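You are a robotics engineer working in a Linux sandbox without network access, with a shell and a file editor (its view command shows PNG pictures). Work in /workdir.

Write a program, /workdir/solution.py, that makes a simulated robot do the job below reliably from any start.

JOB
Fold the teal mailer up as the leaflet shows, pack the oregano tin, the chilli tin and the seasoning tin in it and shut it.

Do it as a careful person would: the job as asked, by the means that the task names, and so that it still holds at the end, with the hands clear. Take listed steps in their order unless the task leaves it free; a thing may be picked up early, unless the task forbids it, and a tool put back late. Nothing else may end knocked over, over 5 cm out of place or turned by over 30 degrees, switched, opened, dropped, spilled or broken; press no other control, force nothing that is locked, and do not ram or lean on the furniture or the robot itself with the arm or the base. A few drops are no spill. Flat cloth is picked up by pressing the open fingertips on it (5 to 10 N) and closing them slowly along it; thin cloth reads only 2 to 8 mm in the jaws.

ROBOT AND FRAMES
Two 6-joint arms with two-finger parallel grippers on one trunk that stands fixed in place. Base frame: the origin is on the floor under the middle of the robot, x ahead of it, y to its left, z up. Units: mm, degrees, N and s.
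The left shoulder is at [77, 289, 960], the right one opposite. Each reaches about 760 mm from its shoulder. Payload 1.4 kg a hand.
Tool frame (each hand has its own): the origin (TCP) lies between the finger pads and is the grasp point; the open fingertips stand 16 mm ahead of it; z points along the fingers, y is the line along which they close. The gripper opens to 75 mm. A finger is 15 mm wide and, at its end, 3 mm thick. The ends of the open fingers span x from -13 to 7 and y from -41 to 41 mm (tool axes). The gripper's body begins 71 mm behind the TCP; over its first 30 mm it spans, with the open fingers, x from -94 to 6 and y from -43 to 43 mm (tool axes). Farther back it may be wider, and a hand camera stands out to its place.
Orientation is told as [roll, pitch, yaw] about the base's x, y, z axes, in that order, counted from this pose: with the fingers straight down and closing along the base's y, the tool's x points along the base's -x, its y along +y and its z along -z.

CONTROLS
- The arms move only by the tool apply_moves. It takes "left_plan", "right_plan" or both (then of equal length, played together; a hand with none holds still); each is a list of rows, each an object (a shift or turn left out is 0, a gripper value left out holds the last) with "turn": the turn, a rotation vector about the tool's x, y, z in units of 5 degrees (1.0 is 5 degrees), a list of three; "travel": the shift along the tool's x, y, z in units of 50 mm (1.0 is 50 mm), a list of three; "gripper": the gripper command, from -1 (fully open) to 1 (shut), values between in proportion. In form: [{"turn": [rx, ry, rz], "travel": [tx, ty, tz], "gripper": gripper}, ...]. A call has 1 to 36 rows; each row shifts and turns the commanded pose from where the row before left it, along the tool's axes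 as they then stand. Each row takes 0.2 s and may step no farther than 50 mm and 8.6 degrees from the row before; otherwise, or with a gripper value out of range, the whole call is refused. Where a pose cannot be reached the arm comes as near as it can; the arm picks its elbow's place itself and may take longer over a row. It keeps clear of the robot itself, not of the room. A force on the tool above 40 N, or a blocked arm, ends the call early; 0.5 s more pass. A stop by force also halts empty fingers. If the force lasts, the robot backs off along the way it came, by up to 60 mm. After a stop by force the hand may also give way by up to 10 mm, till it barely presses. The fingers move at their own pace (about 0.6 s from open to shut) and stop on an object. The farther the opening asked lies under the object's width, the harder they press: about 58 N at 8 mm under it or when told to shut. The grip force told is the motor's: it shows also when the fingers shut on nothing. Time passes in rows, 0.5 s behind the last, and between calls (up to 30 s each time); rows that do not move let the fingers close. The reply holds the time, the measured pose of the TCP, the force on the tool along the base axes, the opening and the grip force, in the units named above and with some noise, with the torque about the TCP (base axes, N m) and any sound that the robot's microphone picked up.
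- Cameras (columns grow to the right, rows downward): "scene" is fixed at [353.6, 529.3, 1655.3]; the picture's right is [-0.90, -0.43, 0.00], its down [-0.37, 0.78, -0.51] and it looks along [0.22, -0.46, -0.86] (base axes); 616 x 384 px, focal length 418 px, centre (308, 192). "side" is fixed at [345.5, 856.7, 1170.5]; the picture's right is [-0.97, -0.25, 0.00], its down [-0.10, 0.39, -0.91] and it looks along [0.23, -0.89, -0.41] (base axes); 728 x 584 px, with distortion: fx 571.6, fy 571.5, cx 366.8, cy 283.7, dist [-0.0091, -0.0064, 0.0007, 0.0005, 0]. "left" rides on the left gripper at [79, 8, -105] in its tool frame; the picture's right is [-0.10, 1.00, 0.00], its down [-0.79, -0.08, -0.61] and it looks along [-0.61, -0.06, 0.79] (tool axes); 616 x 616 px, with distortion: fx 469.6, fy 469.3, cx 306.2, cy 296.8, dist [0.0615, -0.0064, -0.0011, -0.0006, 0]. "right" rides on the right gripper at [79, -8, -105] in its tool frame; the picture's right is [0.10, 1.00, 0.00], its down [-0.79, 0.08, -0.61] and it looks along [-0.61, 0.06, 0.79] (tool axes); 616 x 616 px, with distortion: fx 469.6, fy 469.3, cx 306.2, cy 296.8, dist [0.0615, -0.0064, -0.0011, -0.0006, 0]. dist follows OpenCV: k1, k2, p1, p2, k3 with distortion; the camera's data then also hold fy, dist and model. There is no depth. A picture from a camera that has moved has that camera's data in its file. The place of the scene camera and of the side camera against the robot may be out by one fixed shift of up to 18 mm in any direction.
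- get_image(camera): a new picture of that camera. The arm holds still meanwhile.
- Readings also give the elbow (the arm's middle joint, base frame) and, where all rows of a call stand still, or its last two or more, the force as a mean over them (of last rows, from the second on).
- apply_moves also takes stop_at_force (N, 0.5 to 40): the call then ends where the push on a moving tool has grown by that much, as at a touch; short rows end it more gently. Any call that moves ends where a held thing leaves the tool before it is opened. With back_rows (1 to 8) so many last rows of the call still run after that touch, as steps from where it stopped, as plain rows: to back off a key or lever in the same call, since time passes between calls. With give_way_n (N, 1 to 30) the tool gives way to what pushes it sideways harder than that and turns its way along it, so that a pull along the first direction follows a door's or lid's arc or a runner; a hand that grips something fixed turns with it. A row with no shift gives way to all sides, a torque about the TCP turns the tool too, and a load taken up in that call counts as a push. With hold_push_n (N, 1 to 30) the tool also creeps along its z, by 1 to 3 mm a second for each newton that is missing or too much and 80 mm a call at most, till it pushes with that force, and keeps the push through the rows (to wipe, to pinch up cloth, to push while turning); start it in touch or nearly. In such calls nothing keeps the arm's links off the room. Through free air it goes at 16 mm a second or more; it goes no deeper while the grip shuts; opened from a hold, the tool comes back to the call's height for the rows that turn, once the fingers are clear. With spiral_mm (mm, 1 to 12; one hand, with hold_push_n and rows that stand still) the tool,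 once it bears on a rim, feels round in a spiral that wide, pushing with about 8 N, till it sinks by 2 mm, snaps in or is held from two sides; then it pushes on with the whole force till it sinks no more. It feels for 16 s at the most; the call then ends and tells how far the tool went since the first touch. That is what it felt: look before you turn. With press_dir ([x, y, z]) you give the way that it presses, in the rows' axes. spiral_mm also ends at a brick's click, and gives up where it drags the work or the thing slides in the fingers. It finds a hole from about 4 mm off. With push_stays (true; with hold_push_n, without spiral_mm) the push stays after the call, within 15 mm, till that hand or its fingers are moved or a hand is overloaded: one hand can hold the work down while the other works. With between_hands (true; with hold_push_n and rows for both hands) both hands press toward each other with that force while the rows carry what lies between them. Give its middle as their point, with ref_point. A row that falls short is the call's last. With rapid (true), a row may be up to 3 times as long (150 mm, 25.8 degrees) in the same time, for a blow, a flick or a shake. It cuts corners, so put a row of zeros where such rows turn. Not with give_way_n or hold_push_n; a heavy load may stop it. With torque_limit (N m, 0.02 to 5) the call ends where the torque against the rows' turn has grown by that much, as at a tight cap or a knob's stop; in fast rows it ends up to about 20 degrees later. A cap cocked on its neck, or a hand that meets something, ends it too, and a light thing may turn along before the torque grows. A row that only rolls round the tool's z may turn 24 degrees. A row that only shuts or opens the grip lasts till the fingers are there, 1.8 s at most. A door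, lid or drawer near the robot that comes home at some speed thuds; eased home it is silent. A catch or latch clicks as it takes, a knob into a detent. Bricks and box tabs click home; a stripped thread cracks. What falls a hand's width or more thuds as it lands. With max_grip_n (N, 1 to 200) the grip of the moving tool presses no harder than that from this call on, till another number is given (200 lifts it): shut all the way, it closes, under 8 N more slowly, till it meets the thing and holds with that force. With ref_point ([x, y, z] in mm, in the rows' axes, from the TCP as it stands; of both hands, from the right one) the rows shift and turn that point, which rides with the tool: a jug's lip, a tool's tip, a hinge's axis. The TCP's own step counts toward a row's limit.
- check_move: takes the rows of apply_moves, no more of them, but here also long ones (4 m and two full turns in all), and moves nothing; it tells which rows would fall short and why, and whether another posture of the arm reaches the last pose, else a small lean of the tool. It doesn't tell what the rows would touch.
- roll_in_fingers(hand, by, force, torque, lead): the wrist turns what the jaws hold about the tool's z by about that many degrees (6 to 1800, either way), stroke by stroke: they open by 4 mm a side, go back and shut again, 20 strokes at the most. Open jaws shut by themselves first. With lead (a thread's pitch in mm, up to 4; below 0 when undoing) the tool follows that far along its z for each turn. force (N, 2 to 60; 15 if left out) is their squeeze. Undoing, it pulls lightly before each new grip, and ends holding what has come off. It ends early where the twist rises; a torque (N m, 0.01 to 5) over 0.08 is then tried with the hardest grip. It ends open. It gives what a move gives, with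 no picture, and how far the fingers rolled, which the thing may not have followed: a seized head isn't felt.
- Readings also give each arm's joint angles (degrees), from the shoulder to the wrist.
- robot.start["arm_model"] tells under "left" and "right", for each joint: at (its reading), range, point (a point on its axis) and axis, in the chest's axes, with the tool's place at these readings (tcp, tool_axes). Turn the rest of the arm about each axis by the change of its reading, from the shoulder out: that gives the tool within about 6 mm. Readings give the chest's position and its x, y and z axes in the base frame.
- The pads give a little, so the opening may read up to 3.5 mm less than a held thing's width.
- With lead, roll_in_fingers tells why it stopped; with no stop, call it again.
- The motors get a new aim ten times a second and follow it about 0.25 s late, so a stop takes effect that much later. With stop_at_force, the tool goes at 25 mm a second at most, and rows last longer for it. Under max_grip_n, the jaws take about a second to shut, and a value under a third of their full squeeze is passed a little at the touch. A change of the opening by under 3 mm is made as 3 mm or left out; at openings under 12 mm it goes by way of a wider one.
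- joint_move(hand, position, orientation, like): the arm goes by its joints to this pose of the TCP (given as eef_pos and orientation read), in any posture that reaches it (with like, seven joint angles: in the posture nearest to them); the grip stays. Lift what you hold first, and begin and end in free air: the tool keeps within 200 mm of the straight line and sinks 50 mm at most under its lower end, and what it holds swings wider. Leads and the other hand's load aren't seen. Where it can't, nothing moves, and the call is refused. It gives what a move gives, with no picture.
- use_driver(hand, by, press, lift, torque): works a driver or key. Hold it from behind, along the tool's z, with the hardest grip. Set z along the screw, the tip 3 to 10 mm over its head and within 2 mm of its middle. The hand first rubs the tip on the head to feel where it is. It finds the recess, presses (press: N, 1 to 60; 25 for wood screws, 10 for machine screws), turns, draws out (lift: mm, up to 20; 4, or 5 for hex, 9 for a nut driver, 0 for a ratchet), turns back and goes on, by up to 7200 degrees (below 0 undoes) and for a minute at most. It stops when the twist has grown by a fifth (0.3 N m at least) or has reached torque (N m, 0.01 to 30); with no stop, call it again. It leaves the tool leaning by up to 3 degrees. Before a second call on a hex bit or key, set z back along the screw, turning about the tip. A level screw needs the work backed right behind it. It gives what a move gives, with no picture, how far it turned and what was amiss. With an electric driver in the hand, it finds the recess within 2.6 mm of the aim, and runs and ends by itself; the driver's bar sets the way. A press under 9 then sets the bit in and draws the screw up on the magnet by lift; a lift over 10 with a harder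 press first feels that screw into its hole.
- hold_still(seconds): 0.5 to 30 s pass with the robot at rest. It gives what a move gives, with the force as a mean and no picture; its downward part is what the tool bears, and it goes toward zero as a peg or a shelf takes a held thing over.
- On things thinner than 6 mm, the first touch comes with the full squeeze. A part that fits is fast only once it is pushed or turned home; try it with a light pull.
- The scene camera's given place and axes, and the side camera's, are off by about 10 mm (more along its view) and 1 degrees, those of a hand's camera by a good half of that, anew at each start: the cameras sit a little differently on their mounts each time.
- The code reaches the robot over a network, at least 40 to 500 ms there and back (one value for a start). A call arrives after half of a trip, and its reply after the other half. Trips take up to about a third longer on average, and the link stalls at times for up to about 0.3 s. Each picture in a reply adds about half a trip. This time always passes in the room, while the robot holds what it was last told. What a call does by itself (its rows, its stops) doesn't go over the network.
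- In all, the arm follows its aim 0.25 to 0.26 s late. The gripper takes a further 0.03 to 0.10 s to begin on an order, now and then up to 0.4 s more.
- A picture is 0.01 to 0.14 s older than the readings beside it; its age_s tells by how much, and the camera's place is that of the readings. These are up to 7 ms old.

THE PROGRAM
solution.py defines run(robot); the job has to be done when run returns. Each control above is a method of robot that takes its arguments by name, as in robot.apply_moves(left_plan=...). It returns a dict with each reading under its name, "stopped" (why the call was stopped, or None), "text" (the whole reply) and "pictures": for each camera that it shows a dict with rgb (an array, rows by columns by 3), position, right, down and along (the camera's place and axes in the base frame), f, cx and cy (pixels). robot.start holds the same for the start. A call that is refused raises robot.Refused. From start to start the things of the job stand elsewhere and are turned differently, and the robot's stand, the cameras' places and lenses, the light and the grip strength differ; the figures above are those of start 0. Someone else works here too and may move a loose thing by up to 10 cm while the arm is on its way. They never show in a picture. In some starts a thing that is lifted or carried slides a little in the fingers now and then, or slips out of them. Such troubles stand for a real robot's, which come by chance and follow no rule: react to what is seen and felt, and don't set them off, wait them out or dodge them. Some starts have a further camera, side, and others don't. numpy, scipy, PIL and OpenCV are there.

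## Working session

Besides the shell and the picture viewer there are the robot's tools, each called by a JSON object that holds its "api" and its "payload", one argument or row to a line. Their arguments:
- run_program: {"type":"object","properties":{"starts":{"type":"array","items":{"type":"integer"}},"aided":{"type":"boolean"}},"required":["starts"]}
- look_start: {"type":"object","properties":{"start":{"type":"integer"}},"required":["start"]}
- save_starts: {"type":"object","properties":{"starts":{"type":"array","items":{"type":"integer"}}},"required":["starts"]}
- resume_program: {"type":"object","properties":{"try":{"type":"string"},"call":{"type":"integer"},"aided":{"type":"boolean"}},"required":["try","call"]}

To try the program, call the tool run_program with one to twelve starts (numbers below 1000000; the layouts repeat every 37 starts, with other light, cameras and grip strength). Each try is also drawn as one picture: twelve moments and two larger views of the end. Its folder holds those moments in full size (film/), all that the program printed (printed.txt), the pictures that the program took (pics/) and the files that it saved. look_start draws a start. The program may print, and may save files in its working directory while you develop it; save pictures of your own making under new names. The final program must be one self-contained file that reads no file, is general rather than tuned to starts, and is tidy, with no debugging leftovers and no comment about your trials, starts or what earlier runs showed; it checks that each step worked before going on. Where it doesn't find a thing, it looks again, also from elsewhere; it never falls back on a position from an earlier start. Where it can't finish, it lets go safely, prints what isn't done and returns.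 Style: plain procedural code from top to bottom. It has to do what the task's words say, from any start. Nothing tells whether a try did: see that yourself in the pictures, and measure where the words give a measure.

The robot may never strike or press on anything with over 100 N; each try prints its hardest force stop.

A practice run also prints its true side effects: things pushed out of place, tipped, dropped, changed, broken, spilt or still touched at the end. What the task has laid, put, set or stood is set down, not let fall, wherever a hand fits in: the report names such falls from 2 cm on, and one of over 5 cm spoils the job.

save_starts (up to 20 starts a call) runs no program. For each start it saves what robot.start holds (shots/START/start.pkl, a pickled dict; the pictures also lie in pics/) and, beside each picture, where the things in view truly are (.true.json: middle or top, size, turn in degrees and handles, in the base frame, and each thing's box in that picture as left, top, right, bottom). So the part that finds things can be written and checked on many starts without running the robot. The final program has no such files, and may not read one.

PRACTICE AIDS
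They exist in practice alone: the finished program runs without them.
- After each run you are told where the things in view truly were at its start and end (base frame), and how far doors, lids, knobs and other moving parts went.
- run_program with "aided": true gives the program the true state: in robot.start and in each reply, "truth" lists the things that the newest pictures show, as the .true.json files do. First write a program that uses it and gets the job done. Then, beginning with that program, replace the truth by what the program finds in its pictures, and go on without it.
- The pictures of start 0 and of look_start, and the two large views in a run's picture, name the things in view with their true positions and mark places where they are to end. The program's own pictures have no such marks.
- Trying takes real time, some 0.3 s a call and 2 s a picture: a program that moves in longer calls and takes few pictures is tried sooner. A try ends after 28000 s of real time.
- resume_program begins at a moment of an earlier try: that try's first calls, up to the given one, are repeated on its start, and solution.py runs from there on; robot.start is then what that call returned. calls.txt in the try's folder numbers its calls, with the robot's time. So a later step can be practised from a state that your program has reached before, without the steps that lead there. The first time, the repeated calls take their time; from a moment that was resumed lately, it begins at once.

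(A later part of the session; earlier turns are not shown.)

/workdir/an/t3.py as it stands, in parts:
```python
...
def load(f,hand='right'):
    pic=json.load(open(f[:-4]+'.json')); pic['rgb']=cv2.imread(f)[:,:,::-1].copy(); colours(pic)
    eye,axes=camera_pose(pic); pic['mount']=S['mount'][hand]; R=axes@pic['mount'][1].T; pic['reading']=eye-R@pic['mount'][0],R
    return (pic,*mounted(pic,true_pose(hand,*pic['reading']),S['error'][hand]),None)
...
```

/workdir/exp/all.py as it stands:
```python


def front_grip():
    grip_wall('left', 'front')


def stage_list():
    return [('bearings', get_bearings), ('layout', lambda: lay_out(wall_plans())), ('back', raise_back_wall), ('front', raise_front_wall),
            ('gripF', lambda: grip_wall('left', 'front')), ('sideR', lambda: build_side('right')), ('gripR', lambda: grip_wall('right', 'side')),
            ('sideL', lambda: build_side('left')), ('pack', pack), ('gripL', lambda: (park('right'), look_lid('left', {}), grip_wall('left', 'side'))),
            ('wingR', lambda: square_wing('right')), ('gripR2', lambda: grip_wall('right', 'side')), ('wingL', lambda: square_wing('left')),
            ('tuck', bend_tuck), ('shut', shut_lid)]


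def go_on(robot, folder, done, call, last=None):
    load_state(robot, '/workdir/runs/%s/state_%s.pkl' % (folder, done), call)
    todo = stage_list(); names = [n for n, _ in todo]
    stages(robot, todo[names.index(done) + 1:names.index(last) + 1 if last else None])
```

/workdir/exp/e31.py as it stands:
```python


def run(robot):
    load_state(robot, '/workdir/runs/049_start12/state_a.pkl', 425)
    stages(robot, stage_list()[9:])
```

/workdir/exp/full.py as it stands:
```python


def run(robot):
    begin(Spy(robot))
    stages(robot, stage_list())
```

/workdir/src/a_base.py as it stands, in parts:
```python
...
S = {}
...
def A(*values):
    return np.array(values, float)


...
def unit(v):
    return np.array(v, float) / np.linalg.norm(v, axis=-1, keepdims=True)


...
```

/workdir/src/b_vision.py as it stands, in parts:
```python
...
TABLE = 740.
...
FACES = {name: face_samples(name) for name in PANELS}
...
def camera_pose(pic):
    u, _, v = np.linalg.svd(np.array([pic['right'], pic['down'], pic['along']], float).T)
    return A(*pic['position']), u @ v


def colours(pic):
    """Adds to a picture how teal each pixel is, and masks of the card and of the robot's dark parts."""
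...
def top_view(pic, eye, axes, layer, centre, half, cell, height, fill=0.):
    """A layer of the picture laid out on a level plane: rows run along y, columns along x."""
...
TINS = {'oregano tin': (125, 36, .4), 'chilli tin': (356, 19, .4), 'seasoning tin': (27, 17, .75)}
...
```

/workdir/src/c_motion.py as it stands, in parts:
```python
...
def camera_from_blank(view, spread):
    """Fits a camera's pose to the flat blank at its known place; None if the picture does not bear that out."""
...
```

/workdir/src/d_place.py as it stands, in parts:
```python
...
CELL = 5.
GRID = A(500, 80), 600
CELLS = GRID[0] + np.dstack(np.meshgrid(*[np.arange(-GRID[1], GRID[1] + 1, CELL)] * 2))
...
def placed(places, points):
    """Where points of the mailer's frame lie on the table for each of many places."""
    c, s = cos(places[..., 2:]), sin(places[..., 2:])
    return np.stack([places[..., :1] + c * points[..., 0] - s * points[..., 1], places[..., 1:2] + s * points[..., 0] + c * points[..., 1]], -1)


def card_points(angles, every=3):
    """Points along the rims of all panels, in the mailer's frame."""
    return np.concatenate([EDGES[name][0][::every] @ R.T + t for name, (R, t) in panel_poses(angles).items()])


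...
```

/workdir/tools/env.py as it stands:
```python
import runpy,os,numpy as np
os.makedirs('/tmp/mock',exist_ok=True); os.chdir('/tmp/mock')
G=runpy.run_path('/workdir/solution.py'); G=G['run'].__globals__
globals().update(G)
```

```bash
cd /workdir && cat > an/m1.py <<'E'
exec(open('/workdir/tools/env.py').read())
import pickle
L=pickle.load(open('/workdir/an/layouts.pkl','rb')); out={}; tiles=[]
for s in range(37):
    st=pickle.load(open(f'/workdir/shots/{s}/start.pkl','rb')); m=L[s]['teal mailer']; place=A(*m['centre'][:2],m['yaw'])
    outline=cKDTree(placed(place,np.concatenate(list(FACES.values())))).query(CELLS)[0]
    bare=seen=0; x=CELLS[...,0]; y=CELLS[...,1]; ims=[]
    for c in st['pictures']:
        if c=='right': continue
        pic=colours(dict(st['pictures'][c])); view=(pic,*camera_pose(pic),(25.,3.))
        S['place']=place; fit=camera_from_blank(view,(25.,2.5))
        if not fit: continue
        eye,axes=fit['cameras'][0]
        rgb=cv2.GaussianBlur(np.float32(pic['rgb']),(0,0),1)+1; laid=lambda l: top_view(pic,eye,axes,l,*GRID,CELL,TABLE)
        tint=laid(np.log(rgb[...,::2]/rgb[...,1:2])); clear=laid(1-pic['robot'])>.99
        ring=clear&(outline>15)&(outline<60)&(x>place[0])
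        if ring.sum()<20: continue
        w=np.median(tint[ring],0)
        if np.linalg.norm(w)<.08: continue
        bare=bare+(clear&(np.linalg.norm(tint-w,axis=-1)<.55*np.linalg.norm(w))); seen=seen+clear
    if np.isscalar(seen): print(s,'none'); bare=seen=np.zeros(x.shape,int)
    free=cv2.morphologyEx(np.uint8(bare>0),cv2.MORPH_OPEN,np.ones((3,3),np.uint8))>0
    cols=(free&(outline>15)&(abs(y-100)<500)).sum(0); edge=x[0][np.argmax(cols>8)]-3 if cols.max()>8 else place[0]-110
    T=[np.array(L[s][n]['centre'][:2]) for n in TINS]; u=unit(T[2]-T[0]); Q=CELLS-T[1]; tray=(abs(Q@u)<125)&(abs(Q@[u[1],-u[0]])<60)
    far=placed(place,card_points({}))[:,0].max()
    tall=cv2.morphologyEx(np.uint8(~free&(seen>0)&(outline>15)&(x>far-60)&(cv2.dilate(np.uint8(tray),np.ones((13,13),np.uint8))==0)&(y>-150)),cv2.MORPH_OPEN,np.ones((3,3),np.uint8))>0
    n,lab,stats,_=cv2.connectedComponentsWithStats(np.uint8(tall)); tall=np.isin(lab,[k for k in range(1,n) if stats[k,4]>150])
    tall=np.maximum.accumulate(tall,1)|(y>600)|(x>900)
    out[s]=(edge,tray|tall|(x<100),tall)
    print(s,int(edge),int(x[tall&(y<500)].min()),int(far),int(y[tray].max()),end=' | ')
pickle.dump(out,open('/workdir/an/rooms.pkl','wb'))
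E
python3 an/m1.py
```

```text
0 242 760 724 -85 | 1 182 740 589 -130 | 2 152 685 635 -140 | 3 137 675 567 -35 | 4 272 785 703 -85 | 5 207 735 695 -20 | 6 242 850 746 -130 | 7 242 745 766 -90 | 8 242 765 728 5 | 9 192 745 709 -50 | 10 237 785 643 0 | 11 232 790 675 -90 | 12 242 740 671 -205 | 13 192 665 681 -130 | 14 192 705 710 -50 | 15 227 735 729 -85 | 16 242 700 688 -75 | 17 182 670 633 -25 | 18 77 685 652 -10 | 19 187 675 661 -130 | 20 177 650 621 -30 | 21 137 645 624 -35 | 22 277 790 740 -135 | 23 192 720 620 -190 | 24 142 735 701 -10 | 25 227 750 633 -30 | 26 137 625 620 -40 | 27 132 640 601 -195 | 28 212 735 734 -10 | 29 182 765 731 50 | 30 -43 750 745 -70 | 31 147 675 630 -155 | 32 312 830 771 -25 | 33 227 770 695 -55 | 34 177 755 672 15 | 35 187 665 625 -45 | 36 232 705 726 -75 | 
```

```bash
cd /workdir && ls && wc -l src/*.py exp/all.py exp/full.py exp/e31.py && cat src/a_base.py
```

```text
__pycache__
an
exp
pics
runs
shots
solution.py
src
start0
tools
view
  171 src/a_base.py
  291 src/b_vision.py
  365 src/c_motion.py
  225 src/d_place.py
  178 src/e_fold.py
  221 src/f_sides.py
  124 src/g_tins.py
  201 src/h_lid.py
  106 src/x_debug.py
   18 exp/all.py
    5 exp/full.py
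    5 exp/e31.py
 1910 total
"""Folds a roll-end mailer from its flat blank, packs three tins into it and shuts it.

Lengths are in mm and angles in degrees.  The mailer's frame has its origin on the table under the middle of the
floor, X to the right side wall and Y to the lid.
"""
import cv2
import numpy as np
from scipy.ndimage import map_coordinates
from scipy.optimize import least_squares
from scipy.spatial import cKDTree

HANDS = ('left', 'right')
SIDE = {'left': 1, 'right': -1}
OTHER = {'left': 'right', 'right': 'left'}
OPEN, SHUT = -1., 1.
S = {}


class GiveUp(Exception):
    """A step did not work and cannot be repeated."""


# ---------------------------------------------------------------- geometry

def A(*values):
    return np.array(values, float)


X, Y, Z = np.eye(3)


def unit(v):
    return np.array(v, float) / np.linalg.norm(v, axis=-1, keepdims=True)


def sin(angle):
    return np.sin(np.radians(angle))


def cos(angle):
    return np.cos(np.radians(angle))


def atan(y, x):
    return np.degrees(np.arctan2(y, x))


def wrap(angle):
    return (angle + 180) % 360 - 180


def turn(vector):
    """The rotation matrix of a rotation vector."""
    return cv2.Rodrigues(np.radians(np.array(vector, float)))[0]


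def turn_of(R):
    """The rotation vector of a rotation matrix."""
    axis = A(R[2, 1] - R[1, 2], R[0, 2] - R[2, 0], R[1, 0] - R[0, 1]) / 2
    size = np.linalg.norm(axis)
    return axis / max(size, 1e-12) * atan(size, (np.trace(R) - 1) / 2)


def Rx(angle):
    return turn([angle, 0, 0])


def Ry(angle):
    return turn([0, angle, 0])


def Rz(angle):
    return turn([0, 0, angle])


def tool_axes(fingers, camera):
    """The tool's axes with the fingers pointing one way and the camera as far as can be toward another."""
    z = unit(fingers)
    x = unit(camera - z * (camera * z).sum(-1, keepdims=True))
    return np.stack([x, np.cross(z, x), z], -1)


def lean(toward, angle):
    """Straight down, tipped by an angle toward a level direction."""
    return -Z * cos(angle) + unit(toward) * sin(angle)


# ---------------------------------------------------------------- the arms

JOINT_RANGE = np.array([[-148, 173], [-88, 118], [2, 175], [-88, 88], [2, 178], [-118, 118]], float)
FLANGE = np.array([[0., 0, 1], [0, 1, 0], [-1, 0, 0]])
WRIST_TO_TCP = A(44, 0, 166.3)
TIP = A(.5, 0, 16)
STIFFNESS = A(80, 80, 80, 12, 15, 15)
MASSES = A(1.4, 1., .45, .4, .7)
# What may be off in an arm: its joints' zeros, gains and sag, its foot's shift and tilt, its camera's shift and tilt.
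ERROR_MEAN = np.r_[np.zeros(12), 0, .04, .08, .5, .5, .1, np.zeros(12)]
ERROR_SIZE = np.r_[.4, .6, .6, 3, 2, 2, [.012] * 6, .01, .05, .1, .4, .6, .2, 25, 25, 15, .6, .8, 4, 9, 7, 9, .7, .7, .7]


def shoulder(hand):
    return A(60, 300 * SIDE[hand], 960)


def forward(hand, q):
    """The TCP's pose at these joint angles, and a point and the axis of each joint."""
    s = SIDE[hand]
    R = Rz(-s * q[0])
    points = [shoulder(hand), shoulder(hand) + 20 * R[:, 0]]
    for angle, link in ((q[1], (0, 0, 264)), (q[2] - 90, (245, 0, 60)), (q[3], (74, 0, 0))):
        R = R @ Ry(angle)
        points.append(points[-1] + R @ link)
    T = R @ Rz(s * (q[4] - 90)) @ Rx(-s * q[5]) @ FLANGE
    axes = [-s * Z, R[:, 1], R[:, 1], R[:, 1], s * R[:, 2], -s * T[:, 2]]
    return points[-1] + T @ WRIST_TO_TCP, T, np.array(points + points[-1:]), np.array(axes)


def inverse(hand, p, R):
    """The joint angles of TCP poses, and how far they stay from the arm's limits."""
    s = SIDE[hand]
    w, U = p - R @ WRIST_TO_TCP - shoulder(hand), R @ FLANGE.T
    pan = atan(w[..., 1], w[..., 0])
    ahead = cos(pan) * U[..., 0, 0] + sin(pan) * U[..., 1, 0]
    across = cos(pan)[..., None] * U[..., 1, :] - sin(pan)[..., None] * U[..., 0, :]
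    acos = lambda c: np.degrees(np.arccos(np.clip(c, -1, 1)))
    yaw, pitch, roll = 90 - acos(across[..., 0]), atan(-U[..., 2, 0], ahead), atan(-across[..., 2], across[..., 1])
    out, up = np.hypot(w[..., 0], w[..., 1]) - 20 - 74 * cos(pitch), w[..., 2] + 74 * sin(pitch)
    upper, fore, span = 264., np.hypot(245, 60), np.hypot(out, up)
    lift = atan(out, up) - acos((upper ** 2 + span ** 2 - fore ** 2) / (2 * upper * span))
    elbow = acos((span ** 2 - upper ** 2 - fore ** 2) / (2 * upper * fore)) + atan(60, 245)
    q = np.stack([-s * pan, lift, elbow, pitch - lift - elbow + 90, 90 + s * yaw, -s * roll], -1)
    return q, np.minimum(np.minimum(q - JOINT_RANGE[:, 0], JOINT_RANGE[:, 1] - q).min(-1), (upper + fore - span) / 2)


def posture(hand, p, R):
    """The joint angles of a TCP pose and the torques that gravity puts on the joints there."""
    q = inverse(hand, p, R)[0]
    _, T, points, axes = forward(hand, q)
    centres = np.array([(points[1] + points[2]) / 2, (points[2] + points[3]) / 2, points[3], points[4], points[4] + T @ (5, 0, 60)])
    moments = [MASSES[k:] @ (centres[k:] - point) for k, point in zip((0, 0, 1, 2, 4, 4), points)]
    return q, np.cross(axes, moments)[:, 2] * 9.81e-3


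def erring_pose(hand, q, torques, error):
    """Where an arm with these errors truly holds its TCP."""
    p, R = forward(hand, q + error[:6] + error[6:12] * (q - (30, 30, 100, 30, 90, 0)) - error[12:18] * torques)[:2]
    tilt = turn(error[21:24])
    return shoulder(hand) + error[18:21] + tilt @ (p - shoulder(hand)), tilt @ R


def true_pose(hand, p, R):
    """Where the TCP truly is when it reads p and R."""
    q, torques = posture(hand, p, R)
    p0, R0 = forward(hand, q)[:2]
    p1, R1 = erring_pose(hand, q, torques, S['error'][hand])
    return p + p1 - p0, R1 @ R0.T @ R


def reading_for(hand, p, R):
    """What the TCP has to read in order to be at p and R."""
    aim, axes = p, R
    for _ in range(3):
        got, got_axes = true_pose(hand, aim, axes)
        aim, axes = aim + p - got, R @ got_axes.T @ axes
    return aim, axes


def reading(hand, reply=None):
    reply = reply or S['reply']
    roll, pitch, yaw = reply[hand + '_orientation']
    return A(*reply[hand + '_eef_pos']), Rz(yaw) @ Ry(pitch) @ Rx(roll) @ np.diag([-1., 1, -1])
```

```bash
cd /workdir && cat src/c_motion.py
```

```text
# ---------------------------------------------------------------- moving

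# Points of a hand, in the tool's frame: camera, gripper body and wrist.
HAND_POINTS = np.array([[104, -20, -105], [104, 20, -105], [79, 0, -85], [79, 0, -125], [-94, -45, -62], [-94, 45, -62],
                        [6, -58, -71], [6, 58, -71], [-80, 0, -170], [-8, 0, -170], [-44, 40, -170], [-44, -40, -170]], float)
# A finger's rim as x, thickness and z; and balls round the gripper's body, its motor and its camera as x, y, z and radius.
FINGER = [(0, 0, 14), (-4, 1, 0), (4, 4, -14), (-24, 4, -14), (4, 8, -38), (-43, 8, -38), (-68, 11, -54)]
HAND_BALLS = [(x, y, -77, 15) for x in (-81, -44, -7) for y in (-32, 0, 32)] + [(-44, 0, z, 33) for z in (-115, -155, -195)] \
    + [(20, 0, -130, 9), (50, 0, -125, 9), (89, 0, -118, 26)]


def mailer_frame(place=None):
    x, y, yaw = S['place'] if place is None else place
    return A(x, y, TABLE), Rz(yaw)


def in_room(point, axes, at=TIP, place=None):
    """The TCP pose that puts the tool's point 'at' on a point of the mailer's frame."""
    origin, F = mailer_frame(place)
    return origin + F @ (np.array(point, float) - axes @ at), F @ axes


def tip_now(hand, at=TIP, force=(0, 0, 0)):
    """Where a point of the tool is now while it pushes with a force, and the tool's axes, in the mailer's frame."""
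    origin, F = mailer_frame()
    p, R = bearing(hand, *true_pose(hand, *reading(hand)), -F @ force, at, False)
    return F.T @ (p + R @ at - origin), F.T @ R


def margin(hand, p, R):
    """How much room a TCP pose leaves to the arm's limits, the robot's body and the table; below 0 it is not to be had."""
    points = p[..., None, :] + HAND_POINTS @ np.swapaxes(R, -1, -2)
    body = np.maximum(points[..., 0] - 168, 800 - points[..., 2]) / 2
    return np.minimum(inverse(hand, p, R)[1], np.minimum(body, (points[..., 2] - TABLE - 5) * 2).min(-1))


def move(plans, step=25., swing=6., **options):
    """Plays lists of (position, axes, grip[, rows]) in the room's frame, one list a hand, all in step."""
    rows, aims = {h: [] for h in plans}, {h: [] for h in plans}
    last = {h: S['aim'][h] for h in plans}
    for k in range(max(map(len, plans.values()))):
        goals = {h: plan[min(k, len(plan) - 1)] for h, plan in plans.items()}
        ends = {h: reading_for(h, *goal[:2]) for h, goal in goals.items()}
        count = max(max(np.linalg.norm(ends[h][0] - last[h][0]) / step, np.linalg.norm(turn_of(last[h][1].T @ ends[h][1])) / swing,
                        *goals[h][3:], 1) for h in plans)
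        count = int(np.ceil(count - 1e-6))
        for h in plans:
            p, R = last[h]
            shift, spin = (ends[h][0] - p) / count, turn_of(R.T @ ends[h][1]) / count
            for _ in range(count):
                rows[h].append({'travel': (R.T @ shift / 50).tolist(), 'turn': (spin / 5).tolist()})
                if goals[h][2] is not None:
                    rows[h][-1]['gripper'] = float(goals[h][2])
                p, R = p + shift, R @ turn(spin)
                aims[h].append((p, R))
            last[h] = ends[h]
    total = len(rows[next(iter(plans))])
    size = int(np.ceil(total / np.ceil(total / 36)))
    for first in range(0, total, size):
        reply = S['reply'] = S['robot'].apply_moves(**{h + '_plan': rows[h][first:first + size] for h in plans}, **options)
        S['heard'] += reply['text']
        short = [h for h in plans if reply['stopped'] or h + ' hand out of reach' in reply['text']]
        for h in plans:
            S['aim'][h] = reading(h) if h in short else aims[h][min(first + size, total) - 1]
        if short:
            return False
    return True


def bearing(hand, p, R, force, at=TIP, motors=True, torque=(0, 0, 0)):
    """The pose to aim at so that the soft arm, held up at p and R, pushes with a force at a point of the tool."""
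    q = inverse(hand, p, R)[0]
    p0, R0, points, axes = forward(hand, q)
    give = S['error'][hand][12:18].clip(0) + motors * np.degrees(1 / STIFFNESS)
    p1, R1 = forward(hand, q + (np.cross(axes, p0 + R0 @ at - points) @ force + axes @ torque) / 1000 * give)[:2]
    return p + p1 - p0, R1 @ R0.T @ R


def step_to(point, axes, grip=None, rows=1, force=(0, 0, 0), at=TIP, torque=(0, 0, 0)):
    """A waypoint in the mailer's frame: where the tool's point 'at' goes, and the force it is to push with there."""
    return {'point': np.array(point, float), 'axes': axes, 'grip': grip, 'rows': rows, 'force': np.array(force, float), 'at': at, 'torque': torque}


def sweep(plans, **options):
    """Moves the hands through their waypoints, in step."""
    F = mailer_frame()[1]
    return move({h: [(*bearing(h, *in_room(w['point'], w['axes'], w['at']), F @ w['force'], w['at'], True, F @ w['torque']), w['grip'], w['rows'])
                     for w in plan] for h, plan in plans.items()}, **options)


def hover(hand, point, axes, grip=SHUT, at=TIP):
    return fly(hand, *in_room(point, axes, at), grip)


def arm_balls(hand, p, R, width):
    """Centres and radii of balls that cover a hand and its forearm, for TCP poses."""
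    local = np.array([(x, s * (width / 2 + thick), z, 3) for s in (-1, 1) for x, thick, z in FINGER] + HAND_BALLS)
    q = inverse(hand, p, R)[0][..., None]
    ahead, pitch = X * cos(q[..., 0, :]) - Y * sin(q[..., 0, :]) * SIDE[hand], q[..., 1:4, :].sum(-2) - 90
    elbow = shoulder(hand) + ahead * (20 + 264 * sin(q[..., 1, :])) + Z * 264 * cos(q[..., 1, :])
    wrist = p - R @ WRIST_TO_TCP - 74 * (ahead * cos(pitch) - Z * sin(pitch))
    forearm = wrist[..., None, :] + (elbow - wrist)[..., None, :] * np.linspace(0, 1, 5)[:, None]
    return np.concatenate([p[..., None, :] + local[:, :3] @ np.swapaxes(R, -1, -2), forearm], -2), np.r_[local[:, 3], [42] * 5]


def clearance(hand, p, R, width=None):
    """How far an arm stays, at TCP poses, from the mailer, from other things, from the other arm and from its own limits."""
    other, (origin, F) = OTHER[hand], mailer_frame()
    balls, radii = arm_balls(hand, p, R, S['reply'][hand + '_width'] if width is None else width)
    card = cKDTree(np.concatenate([FACES[name] @ turned.T + shift for name, (turned, shift) in panel_poses(S['angles']).items()]))
    things = np.minimum(np.maximum(room_at(balls), balls[..., 2] - TABLE - 25), room_at(balls, False))
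    gaps = np.minimum(card.query((balls - origin) @ F)[0], things)
    for centre, radius in zip(*arm_balls(other, *true_pose(other, *reading(other)), S['reply'][other + '_width'])):
        gaps = np.minimum(gaps, np.linalg.norm(balls - centre, axis=-1) - radius - 25)
    return np.minimum((gaps - radii).min(-1), 2.5 * margin(hand, p, R))


def flight(hand, p, R):
    """Poses on a clear way to a pose: off the start, across with the wrist's joints turning evenly, and onto the goal."""
    p0, R0 = true_pose(hand, *S['aim'][hand])
    q0, q1 = inverse(hand, p0, R0)[0], inverse(hand, p, R)[0]
    count = int(max(np.linalg.norm(p - p0) / 25, abs(q1 - q0).max() / 6)) + 2
    turns = np.array([R0] * 6 + [forward(hand, q)[1] for q in np.linspace(q0, q1, count)[1:-1]] + [R] * 6)
    random = np.random.default_rng(0)
    for tries, size in ((1, 0), (150, 45), (300, 110)):
        off, onto = random.normal(size=(2, tries, 3)) * size + size * Z
        ways = np.concatenate([np.linspace(p0 + 0 * off, p0 + off, 6, axis=1), np.linspace(p0 + off, p + onto, count, axis=1)[:, 1:-1],
                               np.linspace(p + onto, p + 0 * onto, 6, axis=1)], 1)
        clear = clearance(hand, ways, turns)
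        gone = np.cumsum(np.linalg.norm(np.diff(ways, axis=1, prepend=ways[:, :1]), axis=-1), 1)
        wanted = np.minimum(np.minimum(clear[:, :1] + .15 * gone, clear[:, -1:] + .15 * (gone[:, -1:] - gone)) - 2, 18)
        lack = (wanted - clear).max(1).clip(0)
        best = np.argmin(lack + .01 * gone[:, -1])
        if lack[best] < 3:
            break
    LOG('   fly', hand, 'size', size, 'lack %.0f' % lack[best], 'ends', clear[best, [0, -1]]) if size or clear[best, -1] < 5 else 0
    return list(zip(ways[best], turns))[5:None if size else -5]


def fly(hand, p, R, grip=None):
    """Goes to a pose through free air, once more from where the hand reads if it did not get there."""
    for _ in range(3):
        move({hand: [(*pose, grip) for pose in flight(hand, p, R)]}, step=40., swing=8.3)
        S['aim'][hand], aim = reading(hand), S['aim'][hand]
        there, axes = true_pose(hand, *reading(hand))
        if np.linalg.norm(there - p) < 12 and np.linalg.norm(turn_of(axes.T @ R)) < 4:
            S['aim'][hand] = aim
            return True
    return False


def park(hand, grip=None):
    """Takes a hand out of the way, to its own side."""
    s = SIDE[hand]
    return fly(hand, A(300, 40 + 440 * s, TABLE + 200), tool_axes(lean(X, 15), -X), grip)


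# ---------------------------------------------------------------- looking

def snap(camera):
    """A new view: the picture, where its camera truly is, and how far that may be off."""
    pic = colours(dict(S['robot'].get_image(camera=camera)['pictures'][camera]))
    if camera not in HANDS:
        return (pic, *camera_pose(pic), (15., 1.5))
    eye, axes = camera_pose(pic)
    pic['mount'] = S['mount'][camera]
    R = axes @ pic['mount'][1].T
    pic['reading'] = eye - R @ pic['mount'][0], R
    return hand_view(camera, pic)


def hand_view(hand, pic):
    return (pic, *mounted(pic, true_pose(hand, *pic['reading']), S['error'][hand]), (1., .25))


def mounted(pic, pose, error):
    """The pose of a hand's camera when the TCP has this pose."""
    p, R = pose
    return p + R @ (pic['mount'][0] + error[24:27]), R @ turn(error[27:30]) @ pic['mount'][1]


def fingertip_pixel(pics, error):
    """Where the end of the shut fingers stands out against the card, or None."""
    u, v = np.int32(pixels(pics[0], tip_in_camera(pics[0], error)))
    finger = np.mean([~pic['card'][v - 25:v + 30, u - 30:u + 31] for pic in pics], 0) > .7
    rows = np.flatnonzero(finger.sum(1) >= 4)
    if len(pics) < 5 or not len(rows) or not 3 < rows[0] < 45:
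        return None
    return A(u - 30 + np.nonzero(finger[rows[0] + 1:rows[0] + 5])[1].mean(), v - 25 + rows[0] - .5)


def tip_in_camera(pic, error):
    eye, axes = mounted(pic, (np.zeros(3), np.eye(3)), error)
    return (A(4.8, 0, 15.5) - eye) @ axes


def solve_arm(hand, shots):
    """The arm's errors that best explain where its camera was found in pictures of the blank, and what is left over."""
    pics = [pic for pic, _ in shots]
    postures = [posture(hand, *pic['reading']) for pic in pics]
    weights = [np.linalg.inv(np.linalg.cholesky(fit['cov'][3:, 3:] + np.diag([.5] * 3 + [.1] * 3) ** 2)) for _, fit in shots]
    tip = fingertip_pixel(pics, S['error'][hand])

    def residuals(error):
        parts = []
        for (pic, fit), (q, torques), weight in zip(shots, postures, weights):
            eye, axes = mounted(pic, erring_pose(hand, q, torques, error), error)
            parts.append(weight @ np.r_[fit['cameras'][0][0] - eye, turn_of(fit['cameras'][0][1] @ axes.T)])
        if tip is not None:
            parts.append(pixels(pics[0], tip_in_camera(pics[0], error)) - tip)
        return np.r_[np.concatenate(parts), (error - ERROR_MEAN) / ERROR_SIZE]

    result = least_squares(residuals, S['error'][hand], x_scale=ERROR_SIZE, loss='soft_l1', f_scale=2., max_nfev=8)
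    return result.x, np.sqrt((result.fun[:6 * len(shots)].reshape(-1, 6) ** 2).mean(1))


def camera_from_blank(view, spread):
    """Fits a camera's pose to the flat blank at its known place; None if the picture does not bear that out."""
    pic, eye, axes, _ = view
    best = fit_mailer([(pic, eye, axes, spread)], S['place'], {}, slack=(.01, .01), reaches=(30, 20, 12, 7, 4, 3))
    if best['good'] < .75 * best['seen']:
        _, x, y, yaw = match_blank([view], S['place'][:2], 70, S['place'][2] + np.arange(-10, 11, 2), 4.)
        back = Rz(S['place'][2] - yaw)
        moved = (pic, mailer_frame()[0] + back @ (eye - A(x, y, TABLE)), back @ axes, spread)
        best = max(best, fit_mailer([moved], S['place'], {}, slack=(.01, .01), reaches=(20, 12, 7, 4, 3, 3)), key=lambda f: f['score'])
    return best if best['good'] > max(60, .7 * best['seen']) else None


def calibration_poses(hand, count):
    """Poses over the blank, as unlike each other as the arm allows, from which the camera sees much of its rim."""
    random = np.random.default_rng(0)
    origin, F = mailer_frame()
    toward = unit((origin - shoulder(hand)) * (1, 1, 0))
    pool = []
    for _ in range(2500):
        p = origin + A(*random.uniform(-170, 170, 2), random.uniform(65, 170))
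        R = tool_axes(lean(Rz(random.uniform(-180, 180)) @ X, random.uniform(0, 45)), Rz(random.uniform(-110, 110)) @ -toward)
        eye, sight = p + R @ (79, 0, -105), R @ (-.45, 0, .89)
        spot = F.T @ (eye + sight * (TABLE - eye[2]) / min(sight[2], -.01) - origin)
        points = p + HAND_POINTS @ R.T
        if sight[2] < -.6 and abs(spot[0]) < 150 and -70 < spot[1] < 200 and points[:, 0].max() < origin[0] + 190 \
                and points[:, 2].min() > TABLE + 60 and margin(hand, p, R) > 12:
            pool.append((p, R, inverse(hand, p, R)[0] * (2, 2, 1.5, 1, 1.3, .7)))
    if len(pool) < count:
        raise GiveUp('the %s hand cannot look at the blank' % hand)
    chosen = [max(pool, key=lambda c: c[0][2] - 150 * (c[1] @ (-.45, 0, .89))[2])]
    while len(chosen) < count:
        chosen.append(max(pool, key=lambda c: min(np.linalg.norm(c[2] - d[2]) for d in chosen)))
    tour = [chosen.pop(0)]
    while chosen:
        tour.append(chosen.pop(int(np.argmin([np.linalg.norm(c[2] - tour[-1][2]) for c in chosen]))))
    return [pose[:2] for pose in tour]


def calibrate(hand, count=12):
    """Learns how the arm and its camera are off by looking at the flat blank from many sides; tells whether the pictures agree."""
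    shots, S['error'][hand] = [], ERROR_MEAN.copy()
    for pose in calibration_poses(hand, count):
        fly(hand, *pose, SHUT)
        view = snap(hand)
        fit = camera_from_blank(view, (25., 5.) if len(shots) < 3 else (12., 4.))
        if fit:
            shots.append((view[0], fit))
            S['error'][hand], misfit = solve_arm(hand, shots)
    LOG('cal', hand, len(shots), misfit.round(1), [f['good'] for _, f in shots]); LOG(np.array2string(S['error'][hand], precision=2))
    if len(shots) < .7 * count or (misfit > 2.5).sum() > 2:
        return False
    S['error'][hand] = solve_arm(hand, [shot for shot, off in zip(shots, misfit) if off <= 2.5])[0]
    S['pictures'][hand] = [pic for pic, _ in shots]
    return True


def begin(robot):
    S.clear()
    S.update(robot=robot, reply=robot.start, heard='', angles={}, tins={}, pictures={}, error={h: ERROR_MEAN.copy() for h in HANDS},
             aim={h: reading(h, robot.start) for h in HANDS}, mount={})
    for hand in HANDS:
        if hand in robot.start.get('pictures', {}):
            (p, R), (eye, axes) = reading(hand), camera_pose(robot.start['pictures'][hand])
            S['mount'][hand] = R.T @ (eye - p), R.T @ axes


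def look(hand, free={}, guesses=({},), slack=(4., 1.5)):
    """Corrects the mailer's place and the free creases by a new picture, starting from each guess; tells whether it matched."""
    view = snap(hand)
    fits = [fit_mailer([view], S['place'], {**S['angles'], **guess}, free, slack) for guess in guesses]
    fit = max(fits, key=lambda f: f['score'])
    if fit['good'] < .7 * fit['seen'] and 'holder' not in S:
        angles = {**S['angles'], **guesses[-1]}
        place = match_folded(view, S['place'], angles)
        fits = [fit_mailer([view], place, {**S['angles'], **guess}, free, (12., 5.)) for guess in guesses]
        fit = max([fit] + fits, key=lambda f: f['score'])
    SEEN([view], fit)
    if fit['good'] < max(25, .55 * fit['seen']):
        return False
    if 'holder' in S:
        (holder, point, axes, force), (old, F), (new, G) = S['holder'], mailer_frame(), mailer_frame(fit['place'])
        S['holder'] = holder, G.T @ (old + F @ point - new), G.T @ F @ axes, force
    S['place'], S['angles'] = fit['place'], fit['angles']
    return True


def inspect(hand, target, sight, free={}, guesses=({},), slack=(4., 1.5), distance=340.):
    """Looks at a point of the mailer along a direction, and from elsewhere if that picture does not match."""
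    for attempt, aside in enumerate((0 * Z, -1.2 * Z, .5 * Y, -.5 * Y - Z)):
        origin, F = mailer_frame()
        survey(hand, origin + F @ target, F @ (unit(sight) + aside), distance + 25 * attempt)
        if look(hand, {name: size * (1 + attempt / 2) for name, size in free.items()}, guesses, slack):
            return
    raise GiveUp('the mailer does not look as it should')


def survey(hand, target, sight, distance=340., grip=SHUT):
    """Brings a hand's camera to look at a point of the room, as nearly along a direction as the arms allow."""
    random = np.random.default_rng(0)
    sights = unit(unit(sight) + random.normal(0, .22, (3000, 3)))
    R = tool_axes(sights, random.normal(size=(3000, 3))) @ Ry(24)
    p = target - distance * random.uniform(.85, 1.15, (3000, 1)) * sights - R @ (79, 0, -105)
    turning = abs(inverse(hand, p, R)[0] - inverse(hand, *reading(hand))[0]).max(1)
    best = np.argmax(.5 * np.minimum(clearance(hand, p, R), 30) + 25 * sights @ unit(sight) - .015 * turning)
    fly(hand, p[best], R[best], grip)


def opening(width):
    """The gripper's command for an opening."""
    return 1 - width / 37.5


def fingertip(axes, width, toward):
    """The end of the finger that lies farther toward a direction, in the tool's frame."""
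    return TIP + A(0, (width / 2 + 1) * np.sign(axes[:, 1] @ toward), 0)


def hold(hand, w, force=18):
    """Presses the mailer on the table with the shut fingertips."""
    point, axes = w['point'], w['axes']
    hover(hand, point + 60 * Z, axes)
    sweep({hand: [step_to(point + 8 * Z, axes), step_to(point, axes, rows=2), step_to(point, axes, rows=4, force=-force * Z)]})
    S['holder'] = hand, point, axes, force


def braced(hand, plan, **options):
    """Moves one hand through its waypoints while the hand that holds the mailer pushes back against it."""
    def against(w):
        _, point, axes, press = S['holder']
        force = -.7 * w['force'] * (1, 1, 0)
        return step_to(point, axes, force=force - press * Z, torque=np.cross(w['point'] - point, force) * (0, 0, 'rest' in S))

    return sweep({hand: plan, **({OTHER[hand]: [against(w) for w in plan]} if 'holder' in S else {})}, **options)


def given(point):
    """How far a point of the mailer has gone along with the fingers that grip it."""
    if 'rest' not in S:
        return np.zeros(3)
    (p0, R0), (p1, R1), F = S['rest'], reading(S['holder'][0]), mailer_frame()[1]
    return 1.3 * (F.T @ (p1 - p0) + np.cross(F.T @ np.radians(turn_of(R1 @ R0.T)), point - S['holder'][1]))


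def let_go(height=90):
    """Lifts the hand that holds the mailer."""
    hand, point, axes, _ = S.pop('holder')
    sweep({hand: [step_to(point + 4 * Z, axes, rows=4), step_to(point + height * Z, axes)]})
```

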